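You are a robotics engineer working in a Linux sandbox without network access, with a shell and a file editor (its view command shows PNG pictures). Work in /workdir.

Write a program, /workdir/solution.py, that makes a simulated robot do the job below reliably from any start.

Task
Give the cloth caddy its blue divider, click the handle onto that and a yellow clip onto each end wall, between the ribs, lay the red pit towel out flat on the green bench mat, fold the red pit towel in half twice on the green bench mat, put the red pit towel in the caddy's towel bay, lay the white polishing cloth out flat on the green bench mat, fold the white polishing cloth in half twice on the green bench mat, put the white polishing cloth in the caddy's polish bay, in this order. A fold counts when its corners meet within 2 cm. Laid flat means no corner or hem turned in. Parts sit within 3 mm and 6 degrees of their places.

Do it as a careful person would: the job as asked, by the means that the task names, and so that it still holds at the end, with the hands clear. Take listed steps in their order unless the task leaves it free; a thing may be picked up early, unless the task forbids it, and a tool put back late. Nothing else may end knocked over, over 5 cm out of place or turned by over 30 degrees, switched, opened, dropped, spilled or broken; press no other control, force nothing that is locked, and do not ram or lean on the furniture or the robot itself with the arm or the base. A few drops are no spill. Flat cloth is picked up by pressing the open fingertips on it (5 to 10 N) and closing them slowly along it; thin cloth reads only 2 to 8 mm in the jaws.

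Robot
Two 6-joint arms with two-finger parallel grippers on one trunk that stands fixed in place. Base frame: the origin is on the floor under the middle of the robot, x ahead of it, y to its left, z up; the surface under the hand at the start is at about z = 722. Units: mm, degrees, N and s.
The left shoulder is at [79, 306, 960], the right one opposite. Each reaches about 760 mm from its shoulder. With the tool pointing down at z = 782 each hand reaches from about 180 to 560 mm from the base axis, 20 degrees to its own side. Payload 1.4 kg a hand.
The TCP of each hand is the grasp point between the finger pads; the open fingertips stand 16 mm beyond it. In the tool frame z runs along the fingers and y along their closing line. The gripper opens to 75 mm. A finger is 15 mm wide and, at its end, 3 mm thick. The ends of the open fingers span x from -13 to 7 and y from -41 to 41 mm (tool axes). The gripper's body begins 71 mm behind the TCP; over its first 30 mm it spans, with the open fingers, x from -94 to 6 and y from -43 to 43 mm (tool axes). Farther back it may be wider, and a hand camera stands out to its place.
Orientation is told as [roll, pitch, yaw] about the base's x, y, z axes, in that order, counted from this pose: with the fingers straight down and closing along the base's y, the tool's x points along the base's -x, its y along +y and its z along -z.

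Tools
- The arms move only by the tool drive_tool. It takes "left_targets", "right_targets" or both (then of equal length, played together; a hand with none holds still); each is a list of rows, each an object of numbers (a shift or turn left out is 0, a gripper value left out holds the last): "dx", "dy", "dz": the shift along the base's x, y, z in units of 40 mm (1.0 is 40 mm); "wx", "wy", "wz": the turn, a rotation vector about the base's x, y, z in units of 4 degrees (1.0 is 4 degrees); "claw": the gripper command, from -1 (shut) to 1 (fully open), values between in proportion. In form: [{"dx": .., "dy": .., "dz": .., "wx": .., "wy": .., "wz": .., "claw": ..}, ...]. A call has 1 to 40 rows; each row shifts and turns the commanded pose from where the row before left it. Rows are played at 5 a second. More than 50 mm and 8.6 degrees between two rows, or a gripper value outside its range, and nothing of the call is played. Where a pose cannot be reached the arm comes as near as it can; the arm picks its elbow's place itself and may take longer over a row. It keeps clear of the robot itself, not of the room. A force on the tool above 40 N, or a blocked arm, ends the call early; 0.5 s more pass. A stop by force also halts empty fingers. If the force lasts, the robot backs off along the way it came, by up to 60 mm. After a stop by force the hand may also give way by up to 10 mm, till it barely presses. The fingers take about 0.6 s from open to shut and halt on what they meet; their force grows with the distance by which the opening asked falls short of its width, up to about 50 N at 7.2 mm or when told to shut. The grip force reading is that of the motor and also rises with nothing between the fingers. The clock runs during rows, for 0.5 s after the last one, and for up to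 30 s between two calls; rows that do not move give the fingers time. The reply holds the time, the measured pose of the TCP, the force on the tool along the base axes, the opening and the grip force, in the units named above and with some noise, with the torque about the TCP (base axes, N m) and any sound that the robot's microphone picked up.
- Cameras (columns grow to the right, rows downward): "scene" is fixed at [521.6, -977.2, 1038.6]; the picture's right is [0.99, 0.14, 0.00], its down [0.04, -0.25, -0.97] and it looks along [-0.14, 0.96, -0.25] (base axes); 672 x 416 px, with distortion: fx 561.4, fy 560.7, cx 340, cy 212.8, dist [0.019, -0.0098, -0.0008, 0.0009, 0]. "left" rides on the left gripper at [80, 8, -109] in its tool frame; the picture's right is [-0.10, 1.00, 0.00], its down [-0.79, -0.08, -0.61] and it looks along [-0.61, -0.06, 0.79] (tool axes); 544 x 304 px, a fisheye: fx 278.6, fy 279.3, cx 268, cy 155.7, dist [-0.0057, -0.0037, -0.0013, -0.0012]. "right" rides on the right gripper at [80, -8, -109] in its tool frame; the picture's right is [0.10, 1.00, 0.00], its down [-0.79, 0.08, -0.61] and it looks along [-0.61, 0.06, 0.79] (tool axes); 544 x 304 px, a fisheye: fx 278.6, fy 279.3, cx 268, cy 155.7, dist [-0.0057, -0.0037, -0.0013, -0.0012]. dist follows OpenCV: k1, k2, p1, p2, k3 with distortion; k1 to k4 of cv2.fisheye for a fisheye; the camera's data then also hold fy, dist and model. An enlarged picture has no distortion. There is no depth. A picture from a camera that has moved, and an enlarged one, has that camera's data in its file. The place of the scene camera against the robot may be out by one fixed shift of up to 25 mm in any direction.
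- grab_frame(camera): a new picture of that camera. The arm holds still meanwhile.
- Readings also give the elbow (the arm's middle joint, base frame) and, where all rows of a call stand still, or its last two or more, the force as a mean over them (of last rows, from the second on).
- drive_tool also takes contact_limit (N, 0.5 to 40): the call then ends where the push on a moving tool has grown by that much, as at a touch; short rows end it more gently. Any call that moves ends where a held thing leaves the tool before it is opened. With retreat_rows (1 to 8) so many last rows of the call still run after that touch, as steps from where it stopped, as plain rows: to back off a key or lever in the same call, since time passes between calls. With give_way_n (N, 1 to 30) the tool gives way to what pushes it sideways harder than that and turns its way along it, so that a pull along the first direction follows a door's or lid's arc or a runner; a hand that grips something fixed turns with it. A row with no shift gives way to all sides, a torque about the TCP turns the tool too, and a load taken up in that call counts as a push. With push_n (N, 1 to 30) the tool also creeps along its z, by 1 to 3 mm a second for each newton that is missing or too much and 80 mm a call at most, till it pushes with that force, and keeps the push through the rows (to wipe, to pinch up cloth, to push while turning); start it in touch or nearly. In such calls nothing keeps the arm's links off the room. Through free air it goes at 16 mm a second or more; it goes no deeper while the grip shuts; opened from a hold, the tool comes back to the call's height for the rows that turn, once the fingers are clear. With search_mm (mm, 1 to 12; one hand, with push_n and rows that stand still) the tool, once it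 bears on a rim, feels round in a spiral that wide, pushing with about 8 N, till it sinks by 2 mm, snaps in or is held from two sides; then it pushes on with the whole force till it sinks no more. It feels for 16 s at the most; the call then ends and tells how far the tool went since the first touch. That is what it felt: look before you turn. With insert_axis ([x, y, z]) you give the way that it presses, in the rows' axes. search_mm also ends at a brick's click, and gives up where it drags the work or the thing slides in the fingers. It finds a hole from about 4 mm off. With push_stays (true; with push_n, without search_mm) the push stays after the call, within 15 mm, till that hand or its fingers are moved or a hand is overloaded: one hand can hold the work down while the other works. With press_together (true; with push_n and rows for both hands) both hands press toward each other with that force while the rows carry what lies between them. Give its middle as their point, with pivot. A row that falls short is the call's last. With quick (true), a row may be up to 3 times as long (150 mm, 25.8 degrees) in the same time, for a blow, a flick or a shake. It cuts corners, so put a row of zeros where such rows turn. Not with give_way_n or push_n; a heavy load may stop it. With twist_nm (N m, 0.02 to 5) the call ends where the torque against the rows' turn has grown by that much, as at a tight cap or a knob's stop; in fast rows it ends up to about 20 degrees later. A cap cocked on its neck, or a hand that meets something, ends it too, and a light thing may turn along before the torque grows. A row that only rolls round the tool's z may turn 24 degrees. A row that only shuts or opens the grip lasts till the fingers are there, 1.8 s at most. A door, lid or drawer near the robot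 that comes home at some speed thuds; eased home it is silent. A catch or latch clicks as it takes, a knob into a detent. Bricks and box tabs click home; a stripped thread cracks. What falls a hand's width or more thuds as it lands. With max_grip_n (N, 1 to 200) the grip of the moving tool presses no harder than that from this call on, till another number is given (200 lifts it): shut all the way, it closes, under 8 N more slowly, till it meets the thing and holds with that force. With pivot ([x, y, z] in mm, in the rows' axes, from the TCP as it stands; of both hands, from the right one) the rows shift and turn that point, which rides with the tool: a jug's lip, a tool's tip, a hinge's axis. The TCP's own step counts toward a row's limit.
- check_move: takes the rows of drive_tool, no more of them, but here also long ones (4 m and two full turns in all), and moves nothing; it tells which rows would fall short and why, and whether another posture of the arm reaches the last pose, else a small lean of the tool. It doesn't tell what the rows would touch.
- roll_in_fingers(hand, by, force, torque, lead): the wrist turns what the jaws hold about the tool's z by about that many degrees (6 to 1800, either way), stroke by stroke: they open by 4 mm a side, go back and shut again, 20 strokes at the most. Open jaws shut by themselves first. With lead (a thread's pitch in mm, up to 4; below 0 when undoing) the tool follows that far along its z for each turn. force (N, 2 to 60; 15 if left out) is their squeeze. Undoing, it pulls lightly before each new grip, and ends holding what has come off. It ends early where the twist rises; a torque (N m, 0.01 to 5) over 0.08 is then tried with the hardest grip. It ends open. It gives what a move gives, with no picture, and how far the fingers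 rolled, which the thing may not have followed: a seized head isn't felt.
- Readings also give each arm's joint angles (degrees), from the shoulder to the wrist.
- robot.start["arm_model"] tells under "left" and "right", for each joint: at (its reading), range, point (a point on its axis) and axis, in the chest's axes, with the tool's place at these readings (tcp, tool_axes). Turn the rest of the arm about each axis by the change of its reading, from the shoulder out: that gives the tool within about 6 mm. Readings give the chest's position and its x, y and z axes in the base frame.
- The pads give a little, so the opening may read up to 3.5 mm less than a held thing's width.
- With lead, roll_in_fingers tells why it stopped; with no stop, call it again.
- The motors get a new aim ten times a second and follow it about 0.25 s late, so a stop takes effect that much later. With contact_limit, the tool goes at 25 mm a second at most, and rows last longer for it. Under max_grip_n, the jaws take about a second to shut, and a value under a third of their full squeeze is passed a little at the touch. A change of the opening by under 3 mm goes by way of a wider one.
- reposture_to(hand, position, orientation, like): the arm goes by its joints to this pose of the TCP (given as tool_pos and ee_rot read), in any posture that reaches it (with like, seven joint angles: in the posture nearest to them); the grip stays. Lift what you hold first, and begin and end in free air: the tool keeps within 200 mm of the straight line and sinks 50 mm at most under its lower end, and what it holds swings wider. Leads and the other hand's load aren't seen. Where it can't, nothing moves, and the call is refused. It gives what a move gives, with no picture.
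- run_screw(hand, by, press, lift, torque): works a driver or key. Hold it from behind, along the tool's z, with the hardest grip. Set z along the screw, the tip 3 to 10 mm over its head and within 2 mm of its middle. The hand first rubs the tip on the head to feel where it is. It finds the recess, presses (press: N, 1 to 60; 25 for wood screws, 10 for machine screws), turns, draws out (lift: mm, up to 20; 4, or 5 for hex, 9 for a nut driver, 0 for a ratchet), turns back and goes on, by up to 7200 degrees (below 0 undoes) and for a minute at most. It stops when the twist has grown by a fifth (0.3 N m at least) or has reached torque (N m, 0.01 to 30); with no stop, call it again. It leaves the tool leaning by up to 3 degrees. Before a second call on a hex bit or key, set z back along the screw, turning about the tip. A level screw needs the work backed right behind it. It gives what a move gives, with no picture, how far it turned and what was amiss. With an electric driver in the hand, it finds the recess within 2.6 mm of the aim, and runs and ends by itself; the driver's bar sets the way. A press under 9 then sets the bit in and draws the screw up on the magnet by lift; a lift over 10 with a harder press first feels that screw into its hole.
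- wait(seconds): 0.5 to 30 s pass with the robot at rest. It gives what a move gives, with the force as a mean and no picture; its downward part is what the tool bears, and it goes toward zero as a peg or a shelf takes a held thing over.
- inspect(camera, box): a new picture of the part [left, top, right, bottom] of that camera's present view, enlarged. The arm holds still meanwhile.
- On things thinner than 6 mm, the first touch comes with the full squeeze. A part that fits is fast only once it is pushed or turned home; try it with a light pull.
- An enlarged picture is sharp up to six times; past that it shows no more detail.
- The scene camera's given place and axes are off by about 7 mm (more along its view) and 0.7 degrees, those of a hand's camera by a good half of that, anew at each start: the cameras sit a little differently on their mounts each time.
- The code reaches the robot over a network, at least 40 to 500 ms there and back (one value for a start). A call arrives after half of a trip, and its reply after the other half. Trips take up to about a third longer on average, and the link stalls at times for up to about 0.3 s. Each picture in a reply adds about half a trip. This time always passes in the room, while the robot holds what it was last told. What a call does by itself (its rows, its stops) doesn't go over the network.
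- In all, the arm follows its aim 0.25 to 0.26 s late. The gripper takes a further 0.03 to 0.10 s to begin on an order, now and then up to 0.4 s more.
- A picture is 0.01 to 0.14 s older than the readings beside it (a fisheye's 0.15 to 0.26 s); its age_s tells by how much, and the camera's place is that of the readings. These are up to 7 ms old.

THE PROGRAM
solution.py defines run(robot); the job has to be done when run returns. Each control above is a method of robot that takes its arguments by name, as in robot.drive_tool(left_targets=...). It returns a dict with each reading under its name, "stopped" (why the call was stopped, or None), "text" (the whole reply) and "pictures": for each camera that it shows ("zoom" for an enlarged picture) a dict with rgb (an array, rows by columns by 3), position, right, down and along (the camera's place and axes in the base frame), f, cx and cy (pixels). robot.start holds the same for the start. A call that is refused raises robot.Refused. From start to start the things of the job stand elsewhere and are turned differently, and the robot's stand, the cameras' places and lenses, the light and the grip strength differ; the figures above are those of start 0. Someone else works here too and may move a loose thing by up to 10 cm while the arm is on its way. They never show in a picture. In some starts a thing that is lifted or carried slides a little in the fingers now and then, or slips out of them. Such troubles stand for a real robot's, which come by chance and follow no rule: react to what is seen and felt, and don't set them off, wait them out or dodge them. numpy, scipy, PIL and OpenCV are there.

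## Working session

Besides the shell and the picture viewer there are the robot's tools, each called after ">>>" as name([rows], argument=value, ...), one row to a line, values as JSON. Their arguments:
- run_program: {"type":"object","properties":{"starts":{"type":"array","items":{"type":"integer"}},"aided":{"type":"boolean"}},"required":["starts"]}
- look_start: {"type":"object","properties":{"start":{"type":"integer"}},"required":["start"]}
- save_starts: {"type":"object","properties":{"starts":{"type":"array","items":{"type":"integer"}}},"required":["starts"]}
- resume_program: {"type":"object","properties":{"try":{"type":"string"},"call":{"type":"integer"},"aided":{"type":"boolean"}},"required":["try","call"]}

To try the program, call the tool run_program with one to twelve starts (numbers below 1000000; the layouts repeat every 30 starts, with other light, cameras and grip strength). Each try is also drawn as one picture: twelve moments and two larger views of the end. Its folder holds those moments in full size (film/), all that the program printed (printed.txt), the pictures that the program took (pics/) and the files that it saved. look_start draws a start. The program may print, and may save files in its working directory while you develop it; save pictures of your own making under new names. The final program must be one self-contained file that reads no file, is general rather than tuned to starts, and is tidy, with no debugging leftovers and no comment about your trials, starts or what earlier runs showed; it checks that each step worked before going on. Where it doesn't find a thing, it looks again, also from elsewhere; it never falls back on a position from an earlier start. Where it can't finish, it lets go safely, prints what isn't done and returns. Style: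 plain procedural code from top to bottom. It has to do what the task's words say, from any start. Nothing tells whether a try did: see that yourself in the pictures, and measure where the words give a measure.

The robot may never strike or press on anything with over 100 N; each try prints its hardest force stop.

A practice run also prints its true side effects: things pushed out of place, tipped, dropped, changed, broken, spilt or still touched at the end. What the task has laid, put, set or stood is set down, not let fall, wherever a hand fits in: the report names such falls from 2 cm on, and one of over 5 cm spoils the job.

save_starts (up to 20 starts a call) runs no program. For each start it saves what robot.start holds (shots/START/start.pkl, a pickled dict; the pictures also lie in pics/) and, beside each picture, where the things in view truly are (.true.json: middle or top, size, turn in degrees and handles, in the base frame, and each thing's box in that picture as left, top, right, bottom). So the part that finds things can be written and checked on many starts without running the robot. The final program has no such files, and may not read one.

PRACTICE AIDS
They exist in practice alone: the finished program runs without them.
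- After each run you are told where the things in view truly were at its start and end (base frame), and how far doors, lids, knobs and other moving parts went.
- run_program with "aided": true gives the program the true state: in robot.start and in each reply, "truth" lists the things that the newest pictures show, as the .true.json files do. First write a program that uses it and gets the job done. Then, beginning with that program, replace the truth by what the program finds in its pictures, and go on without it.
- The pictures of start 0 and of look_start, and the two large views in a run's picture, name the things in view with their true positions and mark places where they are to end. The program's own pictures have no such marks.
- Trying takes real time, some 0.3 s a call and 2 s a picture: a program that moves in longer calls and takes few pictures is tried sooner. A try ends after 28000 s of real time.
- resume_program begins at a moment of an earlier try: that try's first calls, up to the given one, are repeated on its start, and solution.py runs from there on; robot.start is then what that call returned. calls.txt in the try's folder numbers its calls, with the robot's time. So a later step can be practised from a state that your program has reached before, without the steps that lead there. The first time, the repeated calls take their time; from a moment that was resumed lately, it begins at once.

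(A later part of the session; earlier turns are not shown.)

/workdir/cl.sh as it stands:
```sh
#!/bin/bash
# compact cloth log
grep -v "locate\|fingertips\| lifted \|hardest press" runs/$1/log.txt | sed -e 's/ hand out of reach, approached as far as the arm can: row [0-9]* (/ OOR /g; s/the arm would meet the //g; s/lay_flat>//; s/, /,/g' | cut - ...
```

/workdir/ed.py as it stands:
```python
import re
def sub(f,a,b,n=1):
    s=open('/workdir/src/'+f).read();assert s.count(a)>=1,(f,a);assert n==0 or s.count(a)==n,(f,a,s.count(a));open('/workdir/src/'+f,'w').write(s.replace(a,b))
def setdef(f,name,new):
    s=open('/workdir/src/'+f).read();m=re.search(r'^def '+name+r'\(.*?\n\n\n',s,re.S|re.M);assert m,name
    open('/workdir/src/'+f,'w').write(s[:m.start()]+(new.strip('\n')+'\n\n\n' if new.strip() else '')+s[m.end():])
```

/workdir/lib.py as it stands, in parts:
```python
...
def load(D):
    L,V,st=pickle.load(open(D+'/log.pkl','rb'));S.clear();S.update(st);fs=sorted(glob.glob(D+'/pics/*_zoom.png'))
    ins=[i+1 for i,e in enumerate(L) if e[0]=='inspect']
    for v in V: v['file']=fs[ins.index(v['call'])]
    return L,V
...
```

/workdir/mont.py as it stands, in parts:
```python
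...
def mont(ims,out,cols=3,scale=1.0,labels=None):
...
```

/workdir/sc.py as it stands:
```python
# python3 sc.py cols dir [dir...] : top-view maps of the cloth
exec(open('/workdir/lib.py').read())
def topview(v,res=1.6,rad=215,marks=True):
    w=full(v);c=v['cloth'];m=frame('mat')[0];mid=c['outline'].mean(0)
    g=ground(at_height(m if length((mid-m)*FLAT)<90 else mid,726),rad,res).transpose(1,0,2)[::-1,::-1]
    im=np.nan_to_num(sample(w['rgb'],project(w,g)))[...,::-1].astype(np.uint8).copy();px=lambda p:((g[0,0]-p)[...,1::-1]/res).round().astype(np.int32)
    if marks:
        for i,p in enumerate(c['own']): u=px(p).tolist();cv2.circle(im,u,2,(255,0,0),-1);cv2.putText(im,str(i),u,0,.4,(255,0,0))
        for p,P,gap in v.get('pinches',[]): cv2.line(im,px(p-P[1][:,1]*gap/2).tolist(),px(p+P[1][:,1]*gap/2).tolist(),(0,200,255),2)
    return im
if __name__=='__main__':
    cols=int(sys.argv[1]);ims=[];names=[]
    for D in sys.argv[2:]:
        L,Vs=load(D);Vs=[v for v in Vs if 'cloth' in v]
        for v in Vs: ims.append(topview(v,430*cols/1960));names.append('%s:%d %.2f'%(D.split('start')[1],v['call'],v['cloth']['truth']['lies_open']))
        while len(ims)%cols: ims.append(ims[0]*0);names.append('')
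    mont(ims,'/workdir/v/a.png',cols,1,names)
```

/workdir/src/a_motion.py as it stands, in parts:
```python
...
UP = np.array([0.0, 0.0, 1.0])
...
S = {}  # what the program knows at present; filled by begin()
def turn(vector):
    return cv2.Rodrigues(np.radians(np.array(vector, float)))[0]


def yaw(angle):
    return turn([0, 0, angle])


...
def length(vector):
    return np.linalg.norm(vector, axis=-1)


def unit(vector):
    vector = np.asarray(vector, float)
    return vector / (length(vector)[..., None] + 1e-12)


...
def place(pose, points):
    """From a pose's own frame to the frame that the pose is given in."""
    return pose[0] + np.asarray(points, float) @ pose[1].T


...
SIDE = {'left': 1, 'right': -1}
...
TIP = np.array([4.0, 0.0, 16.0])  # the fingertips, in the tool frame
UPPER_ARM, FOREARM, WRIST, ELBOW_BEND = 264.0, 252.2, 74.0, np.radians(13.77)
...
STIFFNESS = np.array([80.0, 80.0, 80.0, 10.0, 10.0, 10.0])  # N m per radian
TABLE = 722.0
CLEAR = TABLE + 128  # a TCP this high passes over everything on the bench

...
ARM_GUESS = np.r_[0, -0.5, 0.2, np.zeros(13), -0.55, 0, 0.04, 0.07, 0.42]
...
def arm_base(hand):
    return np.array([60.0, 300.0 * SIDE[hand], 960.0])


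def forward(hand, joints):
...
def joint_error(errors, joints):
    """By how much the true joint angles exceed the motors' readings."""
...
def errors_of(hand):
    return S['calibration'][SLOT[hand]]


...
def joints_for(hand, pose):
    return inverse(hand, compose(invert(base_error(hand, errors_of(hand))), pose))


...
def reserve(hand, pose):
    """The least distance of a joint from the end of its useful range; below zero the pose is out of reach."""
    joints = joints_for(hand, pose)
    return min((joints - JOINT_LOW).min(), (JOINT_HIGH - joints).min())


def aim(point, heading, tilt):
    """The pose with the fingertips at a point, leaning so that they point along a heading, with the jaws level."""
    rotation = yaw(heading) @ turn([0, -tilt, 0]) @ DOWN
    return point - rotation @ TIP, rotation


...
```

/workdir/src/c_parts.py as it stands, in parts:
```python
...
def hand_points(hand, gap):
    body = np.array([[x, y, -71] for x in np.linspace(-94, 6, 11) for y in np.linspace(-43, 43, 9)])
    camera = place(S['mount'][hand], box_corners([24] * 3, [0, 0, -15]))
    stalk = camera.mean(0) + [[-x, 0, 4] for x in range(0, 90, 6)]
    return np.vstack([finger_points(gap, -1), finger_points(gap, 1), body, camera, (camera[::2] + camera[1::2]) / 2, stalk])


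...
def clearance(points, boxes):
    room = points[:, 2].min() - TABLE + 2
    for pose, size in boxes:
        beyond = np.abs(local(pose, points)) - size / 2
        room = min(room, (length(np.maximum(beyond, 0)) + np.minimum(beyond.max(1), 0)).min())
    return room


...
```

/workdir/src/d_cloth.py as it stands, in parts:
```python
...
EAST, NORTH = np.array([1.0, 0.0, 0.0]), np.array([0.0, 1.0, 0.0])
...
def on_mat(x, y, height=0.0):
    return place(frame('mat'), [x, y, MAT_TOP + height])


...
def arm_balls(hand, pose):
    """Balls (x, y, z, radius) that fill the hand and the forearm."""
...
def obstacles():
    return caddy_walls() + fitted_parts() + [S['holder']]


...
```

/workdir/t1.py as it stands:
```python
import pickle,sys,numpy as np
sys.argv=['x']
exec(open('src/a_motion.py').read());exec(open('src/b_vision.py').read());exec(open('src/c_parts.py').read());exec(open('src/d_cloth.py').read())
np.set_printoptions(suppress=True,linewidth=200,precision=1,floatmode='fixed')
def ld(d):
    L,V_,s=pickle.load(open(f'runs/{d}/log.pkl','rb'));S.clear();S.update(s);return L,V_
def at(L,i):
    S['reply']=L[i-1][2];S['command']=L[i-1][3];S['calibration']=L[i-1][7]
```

View /workdir/v/a.png

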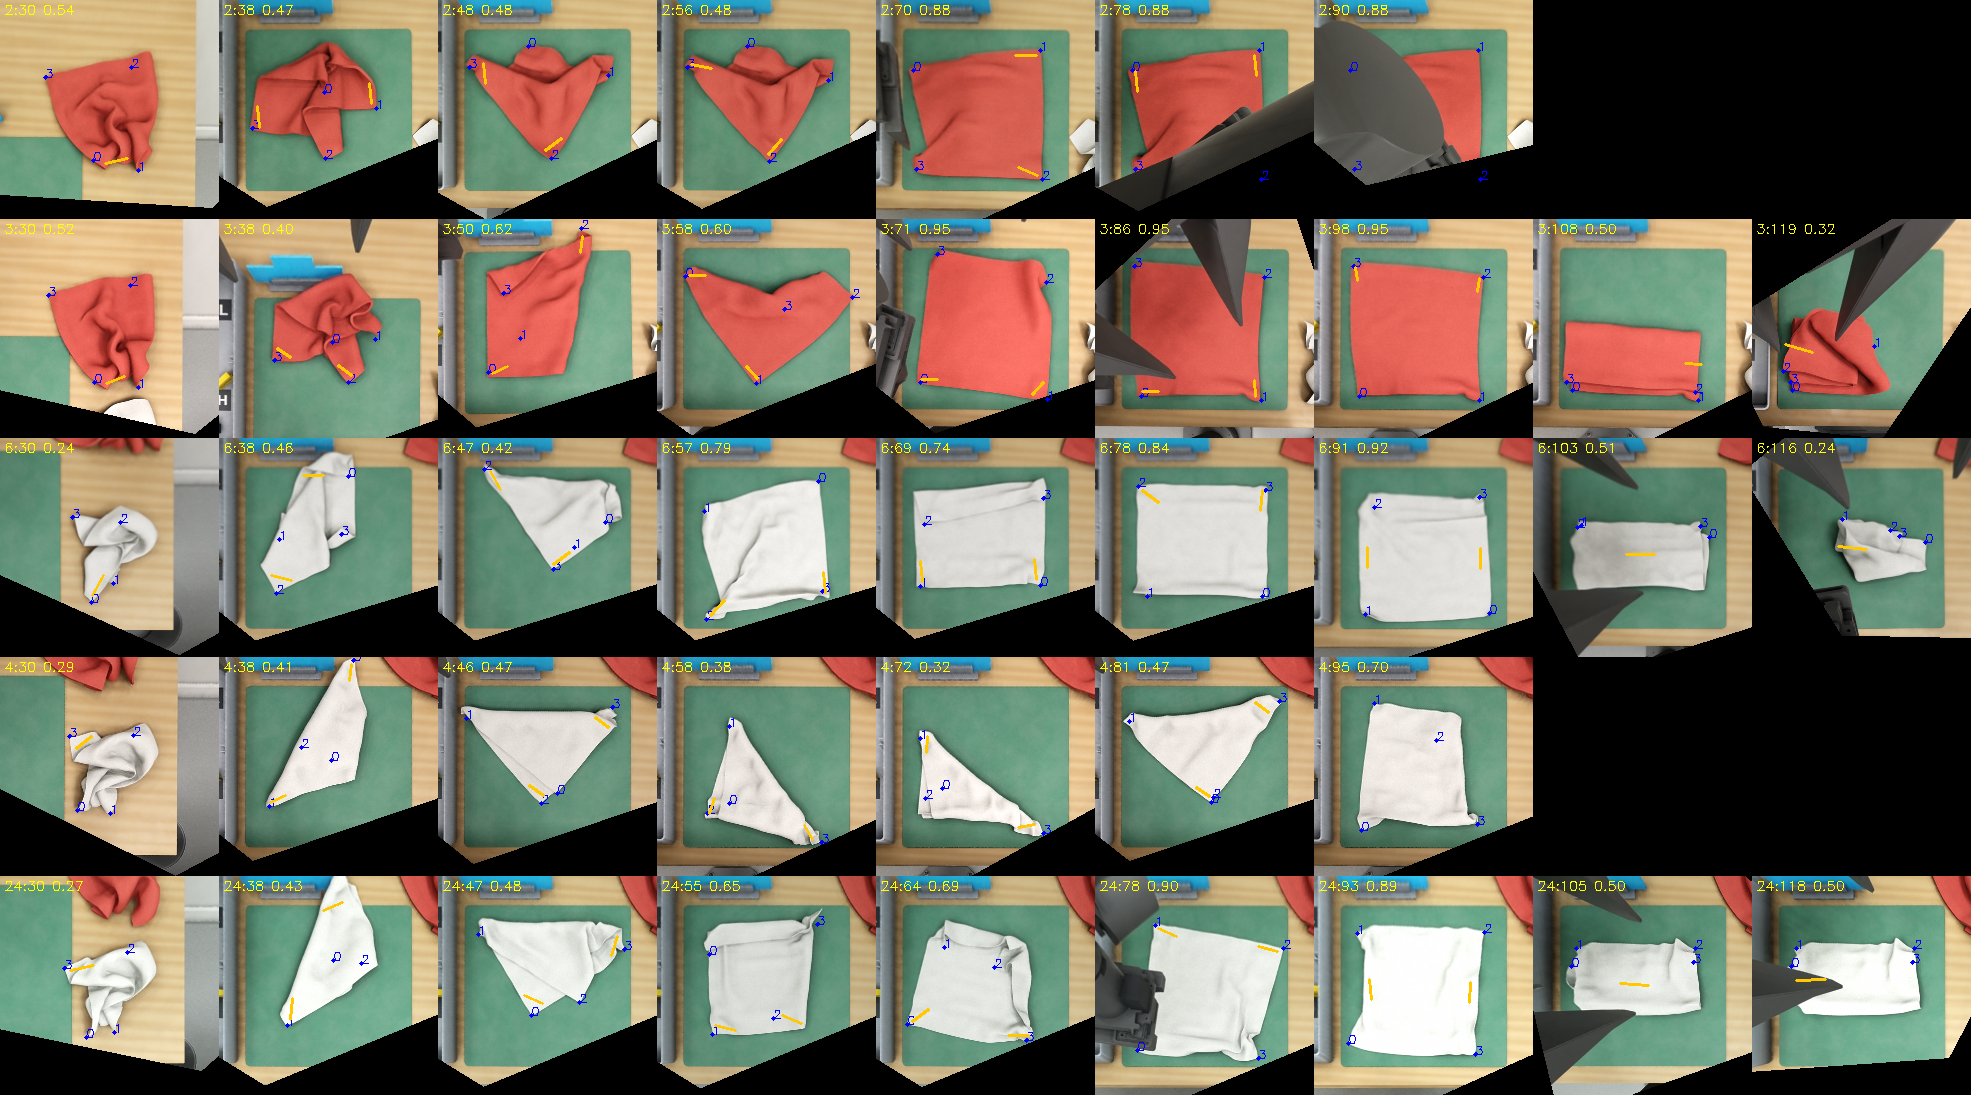

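```bash
cd /workdir && ./cl.sh 009_start3 190 | tail -42; ./cl.sh 009_start6 190 | tail -34; python3 - <<'E'
exec(open('t1.py').read())
L,V=ld('009_start3')
print([v['cloth']['truth'] for v in V if 'cloth' in v][-2])
E
cat > t31.py <<'E'
exec(open('/workdir/sc.py').read().split("if __name__")[0])
ims=[];names=[]
for D,cs in (('009_start3',(98,108)),('009_start6',(78,91,103)),('009_start24',(93,))):
    L,Vs=load('runs/'+D)
    for v in Vs:
        if v['call'] in cs: ims.append(topview(v,.55,170,False));names.append(D+str(v['call']))
mont(ims,'/workdir/v/a.png',3,1,names)
E
python3 t31.py
```

```text
86 choice 5 6.99 0.55 201.0
87 TEXT spread>pinch_up ['right OOR row 3: other arm; short by 6.0 mm and 6.0 degrees)','the left forearm leant on something,up to 4 N','stopped in row 3 (left hand): the arm was blocked (ar
88 TEXT spread>pinch_up ['left OOR row 1: other arm; short by 15.0 mm and 3.0 degrees)']
88 shut left open 32.1 tilt 0 off [ 1.8  7.2 97.3] F [0.6,-3.3,1.1]
88 shut right open 32.0 tilt 0 off [ -0.5  23.5 154.2] F [-0.5,-0.8,1.9]
90 TEXT spread>pinch_up ['left OOR row 2: other arm; short by 12.0 mm and 3.0 degrees)','the left forearm leant on something,up to 4 N']
90 shut left open 15.0 tilt 0 off [-3.9 17.6 97.2] F [-1.2,-0.4,1.0]
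90 shut right open 15.0 tilt 0 off [ -0.3  14.6 136.6] F [1.2,-1.4,2.9]
92 TEXT spread>pinch_up>drop_cloth ['the left forearm leant on something,up to 4 N']
92 the red pit towel would not lie flat
98 SHAPE 0.94 True stray 9.47 [265.3 238.0 238.0 262.1]
98   true open 0.95 top 737.0 own [[-134,126,6],[-143,-111,5],[101,-118,3],[122,139,3]] d [237,244,257,256,338,364]
98 ===== fold 220.3
100 shut left open 2.7 tilt 31 off [13.4 -7.1  5.0] F [6.3,-3.2,8.9]
100 shut right open 0.1 tilt 0 off [ 3.3 -2.6  5.9] F [2.8,-1.8,14.4]
102 shut right open 4.1 tilt 0 off [-7.3 -2.2  5.6] F [1.2,-1.4,16.7]
104 TEXT first_fold>fold_by_hem>drop_cloth ["left OOR row 16: robot's body; short by 8.0 mm and 2.0 degrees)"]
108 SHAPE 0.52 True stray 15.14 [139.2 263.3 125.1 266.0]
108   true open 0.5 top 744.0 own [[-123,138,6],[-143,-110,4],[-126,-105,19],[-107,149,16]] d [248,23,254,21,243,261]
109 fold1 open 0.5 top 744.0 own [[-123,138,6],[-143,-110,4],[-126,-105,19],[-107,149,16]] d [248,23,254,21,243,261]
111 shut right open 3.1 tilt 0 off [-10.9  -8.0   8.4] F [-2.9,-2.6,22.9]
113 TEXT second_fold>fold_by_hem>drop_cloth ['right OOR row 24: other arm; short by 7.0 mm and 0.0 degrees)']
114 TEXT see_cloth ['left OOR row 1: other arm; short by 8.0 mm and 0.0 degrees)','right OOR row 1: other arm; short by 15.0 mm and 0.0 degrees)']
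116 TEXT see_cloth ['right OOR row 1: other arm; short by 37.0 mm and 1.0 degrees)']
118 TEXT see_cloth ['right OOR row 1: other arm; short by 44.0 mm and 1.0 degrees)']
119 SHAPE 0.38 False stray inf [181.9 215.4  93.5 188.8]
119   true open 0.32 top 766.0 own [[-121,136,6],[-35,-25,3],[-85,155,13],[-106,141,16]] d [182,187,25,18,41,181]
120 fold2 open 0.32 top 766.0 own [[-121,136,6],[-35,-25,3],[-85,155,13],[-106,141,16]] d [182,187,25,18,41,181]
120 stow left inf [-1.0  0.0 -0.0]
121 TEXT stow>change_to ['right OOR row 1: other arm; short by 44.0 mm and 1.0 degrees)']
122 TEXT stow>pinch_up ['left OOR row 1: other arm; short by 48.0 mm and 4.0 degrees)']
123 TEXT stow>pinch_up ['left OOR row 1: other arm; short by 14.0 mm and 1.0 degrees)']
123 shut left open 56.6 tilt 10 off [-40.5 244.5 169.0] F [-0.9,0.1,-0.2]
124 TEXT stow>pinch_up ['left OOR row 3: other arm; short by 16.0 mm and 1.0 degrees)']
125 TEXT stow>pinch_up ['left OOR row 1: other arm; short by 32.0 mm and 3.0 degrees)']
125 shut left open 23.2 tilt 10 off [-40.7 244.8 169.4] F [-3.8,2.6,-1.9]
126 TEXT stow>pinch_up ['left OOR row 3: other arm; short by 15.0 mm and 1.0 degrees)']
127 TEXT stow>pinch_up>drop_cloth ['left OOR row 5: other arm; short by 20.0 mm and 1.0 degrees)']
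128 TEXT change_to ['right OOR row 1: other arm; short by 41.0 mm and 1.0 degrees)']
129 TEXT  ['left OOR row 1: other arm; short by 47.0 mm and 4.0 degrees)']
131 stowed open 0.32 top 766.0 own [[-121,135,6],[-35,-26,3],[-85,154,13],[-106,140,16]] d [182,187,25,18,41,181]
131 END sim 281.4 real 765.03 cpu 19.58
85 the white polishing cloth would not lie flat
91 SHAPE 1.0 True stray 14.5 [259.5 261.4 233.6 251.5]
91   true open 0.92 top 745.0 own [[-130,-130,10],[-132,114,21],[80,96,1],[100,-110,7]] d [244,213,207,230,308,322]
91 ===== fold 240.9
93 shut left open 1.9 tilt 25 off [-3.6 -1.1  5.2] F [-2.6,3.5,12.9]
93 shut right open 4.5 tilt 0 off [ 3.5 -2.6  5.5] F [-2.5,0.7,14.7]
96 draped open 0.13 top 859.0 own [[-19,-137,34],[-39,109,17],[-29,110,13],[-9,-122,16]] d [247,10,232,25,248,232]
98 TEXT see_cloth ['left OOR row 3: other arm; short by 3.0 mm and 3.0 degrees)']
100 TEXT see_cloth ['right OOR row 1: other arm; short by 3.0 mm and 1.0 degrees)']
102 TEXT see_cloth ['right OOR row 1: other arm; short by 34.0 mm and 7.0 degrees)']
103 SHAPE 0.54 False stray 15.89 [126.7 262.2 126.4 269.8]
103   true open 0.51 top 737.0 own [[20,-133,1],[43,120,1],[39,129,1],[41,-115,13]] d [254,9,244,30,262,235]
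104 fold1 open 0.51 top 737.0 own [[20,-133,1],[43,120,1],[39,129,1],[41,-115,13]] d [254,9,244,30,262,235]
105 TEXT second_fold>fold_by_ridge>pinch_up ['right OOR row 1: other arm; short by 8.0 mm and 6.0 degrees)']
106 TEXT second_fold>fold_by_ridge>pinch_up ['right OOR row 1: other arm; short by 10.0 mm and 3.0 degrees)']
106 shut right open 54.9 tilt 0 off [-67.6 -95.9 145.3] F [-1.3,-1.4,-1.3]
107 TEXT second_fold>fold_by_ridge>pinch_up ['right OOR row 3: other arm; short by 10.0 mm and 1.0 degrees)']
108 shut right open 2.7 tilt 0 off [8.2 7.4 5.2] F [2.0,-0.4,13.4]
111 draped open 0.23 top 880.0 own [[10,-128,1],[38,118,1],[39,3,36],[39,-4,35]] d [247,120,7,131,138,126]
112 TEXT second_fold>fold_by_ridge>drop_cloth ['right OOR row 15: other arm; short by 8.0 mm and 5.0 degrees)']
113 TEXT see_cloth ['left OOR row 1: other arm; short by 5.0 mm and 3.0 degrees)']
115 TEXT see_cloth ['right OOR row 5: other arm; short by 25.0 mm and 4.0 degrees)']
116 SHAPE 0.26 True stray 19.59 [153.0 139.8  57.9 201.3]
116   true open 0.24 top 792.0 own [[10,-125,1],[55,38,13],[33,-57,9],[22,-74,16]] d [169,97,21,54,72,116]
117 fold2 open 0.24 top 792.0 own [[10,-125,1],[55,38,13],[33,-57,9],[22,-74,16]] d [169,97,21,54,72,116]
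117 stow right 0.0 [-1.0  0.0 -0.0]
118 TEXT stow>change_to ['left OOR row 1: other arm; short by 32.0 mm and 1.0 degrees)']
120 shut right open 7.9 tilt 0 off [0.2 2.6 8.3] F [4.0,3.1,11.4]
123 over bay open 0.12 top 1008.0 own [[57,285,115],[-49,307,219],[1,315,187],[23,294,178]] d [150,59,31,72,96,83]
124 TEXT stow>drop_cloth ['right OOR row 4: other arm; short by 14.0 mm and 1.0 degrees)']
125 TEXT change_to ['right OOR row 6: other arm; short by 22.0 mm and 6.0 degrees)']
126 TEXT  ['left OOR row 1: other arm; short by 25.0 mm and 1.0 degrees)']
128 stowed open 0.2 top 804.0 own [[50,299,3],[-65,316,3],[21,302,5],[36,292,6]] d [116,87,18,15,29,103]
128 END sim 318.6 real 957.56 cpu 18.59
{'name': 'red pit towel', 'centre': [319.0, -209.0, 731.0], 'corners': [[371.0, -335.0, 736.0], [388.0, -83.0, 739.0], [262.0, -87.0, 730.0], [242.0, -335.0, 728.0]], 'top_z': 744.0, 'own_corners': [[262.0, -87.0, 730.0], [242.0, -335.0, 728.0], [259.0, -330.0, 743.0], [278.0, -76.0, 740.0]], 'lies_open': 0.5}
```

View /workdir/v/a.png

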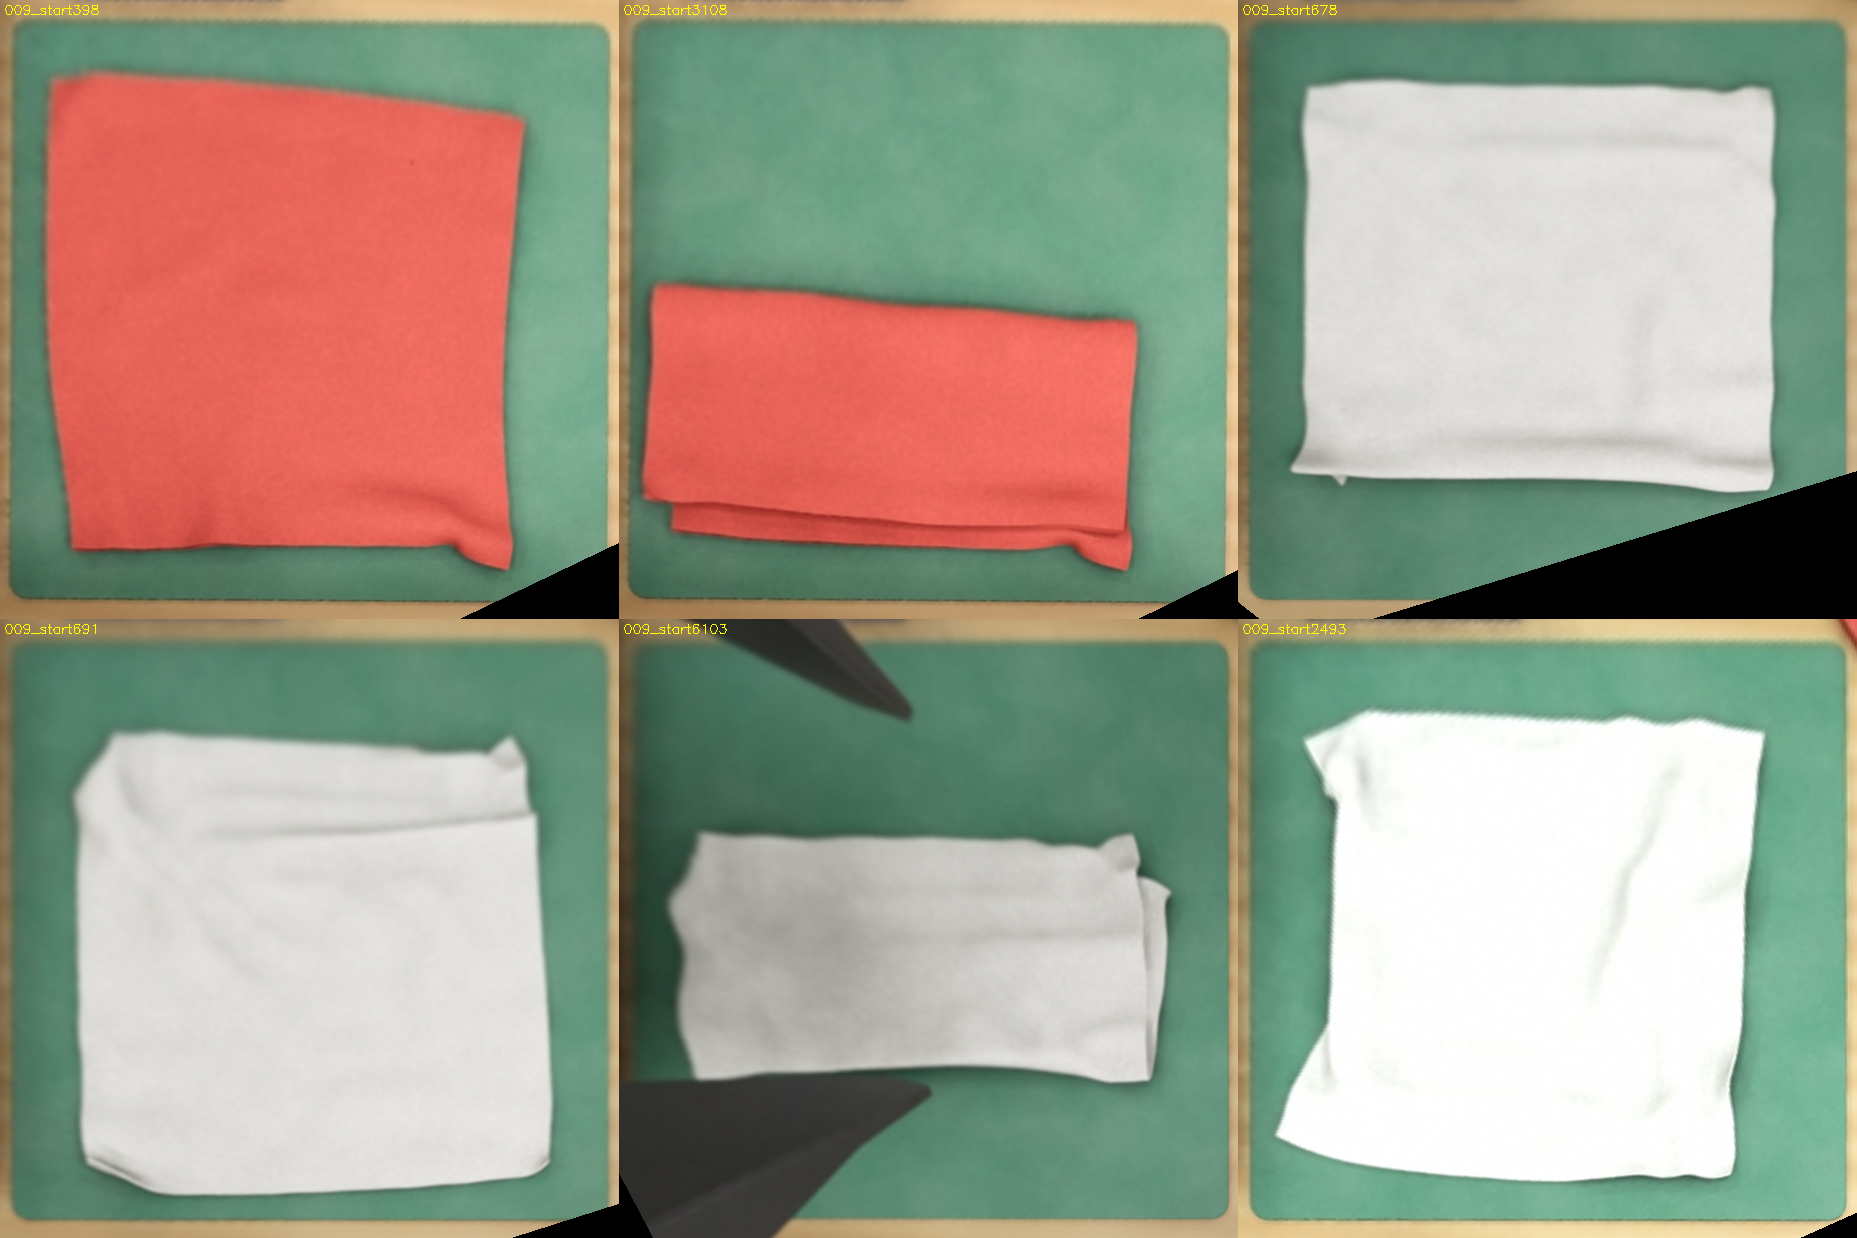

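```bash
cd /workdir && cp -r src src_009 && python3 - <<'E'
from ed import *
sub('a_motion.py','''def aim(point, heading, tilt):''','''def arm_balls(hand, joints):
    """The centres of the balls that fill an arm."""
    swing, shoulder, elbow, wrist = joints[:4]
    point, links = arm_base(hand) + 20 * yaw(swing)[:, 0], []
    for span, slope in ((UPPER_ARM, shoulder), (FOREARM, shoulder + elbow - np.degrees(ELBOW_BEND)), (WRIST, shoulder + elbow + wrist)):
        rotation = yaw(swing) @ turn([0, slope, 0])
        point = point + span * rotation[:, 2]
        links.append((point, rotation))
    return np.vstack([place(link, BALLS[BALLS[:, 0] == index, 1:4]) for index, link in enumerate(links + [forward(hand, joints)])])


def balls_at(hand, pose):
    joints = joints_for(hand, pose)
    return arm_balls(hand, joints - joint_error(errors_of(hand), joints))


def arms_apart(left, right):
    return (length(left[..., :, None, :] - right[..., None, :, :]) - BALLS[:, 4:] - BALLS[:, 4]).min(axis=(-1, -2))


def trunk_room(balls):
    """How far an arm stays from the beam that crosses the robot's trunk."""
    return (length(np.maximum(np.abs(balls - [0, 0, 831.5]) - [162, 420, 29.5], 0)) - BALLS[:, 4])[2:].min()


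def aim(point, heading, tilt):''')
sub('a_motion.py','''TABLE = 722.0
''','''# The room that the robot keeps round an arm, as balls: link (upper arm, forearm, wrist, tool), place on it and radius.
BALLS = np.array([[0, 0, 0, 10, 70], [0, 0, 0, -100, 52], [1, -35, 0, -200, 58], [1, -35, 0, -140, 42], [1, -35, 0, -80, 40],
                  [1, 0, 0, 0, 54], [1, 29, 0, 28, 43], [2, -67, 0, -4, 38], [2, -25, 0, 0, 38], [2, 20, 0, -10, 40],
                  [3, -44, 0, -110, 36], [3, -90, 50, -68, 15], [3, -90, -50, -68, 15], [3, -80, 0, -76, 22], [3, -12, 63, -66, 11],
                  [3, -12, -63, -66, 11], [3, 84, 0, -124, 17], [3, 40, 0, -112, 12], [3, -35, 45, -22, 14], [3, -35, -45, -22, 14],
                  [3, -4, 0, -4, 36]], float)
TABLE = 722.0
''')
E
cat > t32.py <<'E'
exec(open('t1.py').read())
S.update(calibration=np.r_[ARM_GUESS,ARM_GUESS,np.zeros(6)],mount={h:(np.array([80,8*SIDE[h],-109.]),np.eye(3)) for h in SIDE},fitted=[])
L,_=ld('009_start3');S['calibration']=np.r_[ARM_GUESS,ARM_GUESS,np.zeros(6)]
def cands(hand,corner,dirs,bite,out,h,end,z=0,rolls=None):
    res=[];shape=hand_points(hand,bite+out);shape=shape[shape[:,2]<5][::2];boxes=obstacles()
    for name,o,side in dirs:
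      for roll in rolls or [np.degrees(np.arctan2(h,bite+out))]:
        a=unit(o-UP*np.tan(np.radians(roll)));mid=corner+side+o*(out-bite)/2+UP*(h/2+z);fin=corner+side-o*end+UP*(3+z)
        for w in(a,-a):
            zz=-unit(UP-w*w[2]);R0=np.column_stack([np.cross(w,zz),w,zz])
            for tilt in(-24,-12,0,10,20,28,35,41,46,50,54,58):
                R=turn(-tilt*w)@R0;p=(mid-R@TIP,R)
                if reserve(hand,p)<0: continue
                b=balls_at(hand,p)
                if clearance(place(p,shape),boxes)<4 or trunk_room(b)<6: continue
                res.append((name,tilt,int(roll),balls_at(hand,(fin-R@TIP,R))))
    return res
def dirs(u,v): # u outward across the held hem, v outward along it
    return [('across',u,-7*v),('diag',unit(u+v),-3*(u+v)),('along',v,-7*u),('trans',unit(u-v),-12*(u+v))]
def pair(a,b):
    out={}
    for x in a:
        if not b: break
        r=arms_apart(x[3],np.array([y[3] for y in b]))
        for y,q in zip(b,r):
            k=x[0][:2]+'/'+y[0][:2]
            if q>out.get(k,-99): out[k]=int(q)
    return out
X,Y=EAST,NORTH
if __name__=='__main__':
  for cad in((460,93),(410,43),(510,43),(460,-7)):
    m=np.array([cad[0]-25,cad[1]-268,724.]);S['calibration'][42:]=[*m[:2],0,*cad,0];S['holder']=((on_mat(190,75,6),np.eye(3)),np.array([44.,134,16]))
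    c=np.array([np.clip(425,m[0]-24,m[0]+24),m[1]+10,724]);P=lambda x,y:c+[x,y,0];print('==',cad)
    print('f1 pick far-left',sorted({(x[0],) for x in cands('left',P(130,130),dirs(X,Y),33,-5,0,20)}))
    print('B f1 pick near-right',sorted({(x[0],) for x in cands('left',P(-130,-130),dirs(-Y,-X),33,-5,0,20)}))
    print('A f2 pick',pair(cands('left',P(-130,130),dirs(Y,-X)[:3],28,8,8,15),cands('right',P(-3,130),dirs(Y,X)[:3],28,8,8,15)))
    print('A f2 rel ',pair(cands('left',P(-130,-130),dirs(-Y,-X)[:3],26,-4,0,15,25,[-45,-25,0,25,45]),cands('right',P(-3,-130),dirs(-Y,X)[:3],26,-4,0,15,25,[-30,0,30])))
    print('B f2 pick',pair(cands('left',P(130,130),dirs(X,Y)[:3],28,8,8,15),cands('right',P(130,3),dirs(X,-Y)[:3],28,8,8,15)))
    print('A stow RP',pair(cands('left',P(-130,-8),dirs(-X,Y)[:3],32,8,14,17),cands('right',P(-130,-130),dirs(-X,-Y)[:3],32,8,14,17)))
    for b in(-89,89):
        q=np.array([cad[0]+b,cad[1],726.]);print('  bay',b,pair(cands('left',q+[-55,61,0],dirs(-X,Y)[:3],30,-4,0,17,25,[-20,0,20,35]),cands('right',q+[-55,-61,0],dirs(-X,-Y)[:3],30,-4,0,17,25,[-20,0,20,35])))
E
time python3 t32.py
```

```text
== (460, 93)Traceback (most recent call last):
  File "/workdir/t32.py", line 34, in <module>
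    print('f1 pick far-left',sorted({(x[0],) for x in cands('left',P(130,130),dirs(X,Y),33,-5,0,20)}))
                                                      ~~~~~^^^^^^^^^^^^^^^^^^^^^^^^^^^^^^^^^^^^^^^^
  File "/workdir/t32.py", line 14, in cands
    b=balls_at(hand,p)
  File "<string>", line 207, in balls_at
  File "<string>", line 130, in arm_balls
  File "<string>", line 47, in place
ValueError: matmul: Input operand 1 does not have enough dimensions (has 0, gufunc core with signature (n?,k),(k,m?)->(n?,m?) requires 1)

real	0m0.640s
user	0m0.693s
sys	0m0.059s
```

```bash
cd /workdir && sed -i 's/return np.vstack(\[place(link, BALLS\[BALLS\[:, 0\] == index, 1:4\]) for index, link in enumerate(links + \[forward(hand, joints)\])\])/links.append(forward(hand, joints))\n    return np.vstack([place(link, BALLS[BALLS[:, 0] == index, 1:4]) for index, link in enumerate(links)])/' src/a_motion.py && grep -n "def arm_balls\|def arms_apart" src/*.py && python3 - <<'E'
from ed import *
setdef('d_cloth.py','arm_balls','');setdef('d_cloth.py','arms_apart','')
E
time python3 t32.py
```

```text
src/a_motion.py:194:def arm_balls(hand, joints):
src/a_motion.py:211:def arms_apart(left, right):
src/d_cloth.py:127:def arm_balls(hand, pose):
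src/d_cloth.py:138:def arms_apart(left, right):
== (460, 93)
f1 pick far-left [('along',)]
B f1 pick near-right [('along',), ('diag',)]
A f2 pick {'di/ac': 5, 'di/di': 35, 'di/al': 38, 'al/ac': -3, 'al/di': 38, 'al/al': 17}
A f2 rel  {'ac/ac': 62, 'ac/di': 54, 'ac/al': 53, 'di/ac': 51, 'di/di': 45, 'di/al': 42, 'al/ac': 53, 'al/di': 46, 'al/al': 43}
B f2 pick {'al/di': 23, 'al/al': 9}
A stow RP {'ac/ac': 60, 'ac/di': 51, 'ac/al': 41, 'di/ac': 56, 'di/di': 46, 'di/al': 35, 'al/ac': 46, 'al/di': 38, 'al/al': 27}
  bay -89 {'ac/ac': 53, 'ac/di': 44, 'ac/al': 40, 'di/ac': 43, 'di/di': 32, 'di/al': 29, 'al/ac': 40, 'al/di': 29, 'al/al': 17}
  bay 89 {'ac/ac': 54, 'ac/di': 45, 'ac/al': 41, 'di/ac': 43, 'di/di': 33, 'di/al': 30, 'al/ac': 41, 'al/di': 30, 'al/al': 13}
== (410, 43)
f1 pick far-left [('along',)]
B f1 pick near-right []
A f2 pick {'di/ac': 0, 'di/di': 45, 'di/al': 39, 'al/ac': 1, 'al/di': 41, 'al/al': 13}
A f2 rel  {'ac/ac': 60, 'ac/di': 53, 'ac/al': 53, 'di/ac': 51, 'di/di': 43, 'di/al': 42, 'al/ac': 53, 'al/di': 46, 'al/al': 43}
B f2 pick {}
A stow RP {'ac/ac': 60, 'ac/di': 51, 'ac/al': 39, 'di/ac': 56, 'di/di': 46, 'di/al': 32, 'al/ac': 42, 'al/di': 38, 'al/al': 27}
  bay -89 {'ac/ac': 53, 'ac/di': 44, 'ac/al': 37, 'di/ac': 43, 'di/di': 26, 'di/al': 21, 'al/ac': 37, 'al/di': 21, 'al/al': -1}
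  bay 89 {'ac/ac': 54, 'ac/di': 44, 'ac/al': 41, 'di/ac': 43, 'di/di': 33, 'di/al': 30, 'al/ac': 41, 'al/di': 30, 'al/al': 17}
== (510, 43)
f1 pick far-left []
B f1 pick near-right []
A f2 pick {'ac/ac': 0, 'ac/di': 47, 'ac/al': 46, 'di/ac': 8, 'di/di': 10, 'di/al': 42, 'al/ac': 0, 'al/di': 36, 'al/al': 17}
A f2 rel  {'ac/ac': 63, 'ac/di': 56, 'ac/al': 50, 'di/ac': 51, 'di/di': 44, 'di/al': 39, 'al/ac': 56, 'al/di': 50, 'al/al': 39}
B f2 pick {}
A stow RP {'ac/ac': 60, 'ac/di': 51, 'ac/al': 42, 'di/ac': 56, 'di/di': 46, 'di/al': 39, 'al/ac': 46, 'al/di': 39, 'al/al': 27}
  bay -89 {'ac/ac': 53, 'ac/di': 44, 'ac/al': 41, 'di/ac': 43, 'di/di': 32, 'di/al': 29, 'al/ac': 41, 'al/di': 29, 'al/al': 26}
  bay 89 {'ac/ac': 54, 'ac/di': 44, 'ac/al': 41, 'di/ac': 44, 'di/di': 18, 'di/al': 30, 'al/ac': 41, 'al/di': 30, 'al/al': 9}
== (460, -7)
f1 pick far-left []
B f1 pick near-right []
A f2 pick {'di/ac': 5, 'di/di': 29, 'di/al': 33, 'al/ac': -9, 'al/di': 42, 'al/al': 17}
A f2 rel  {'di/ac': 48, 'di/di': 40, 'di/al': 40}
B f2 pick {}
A stow RP {'ac/ac': 60, 'ac/di': 51, 'ac/al': 40, 'di/ac': 54, 'di/di': 44, 'di/al': 23}
  bay -89 {'ac/ac': 53, 'ac/di': 44, 'ac/al': 40, 'di/ac': 44, 'di/di': 32, 'di/al': 29, 'al/ac': 40, 'al/di': 29, 'al/al': 17}
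  bay 89 {'ac/ac': 54, 'ac/di': 43, 'ac/al': 41, 'di/ac': 43, 'di/di': 18, 'di/al': 30, 'al/ac': 41, 'al/di': 30, 'al/al': 12}
real	0m3.:00s
user	0m4.046s
sys	0m0.144s
```

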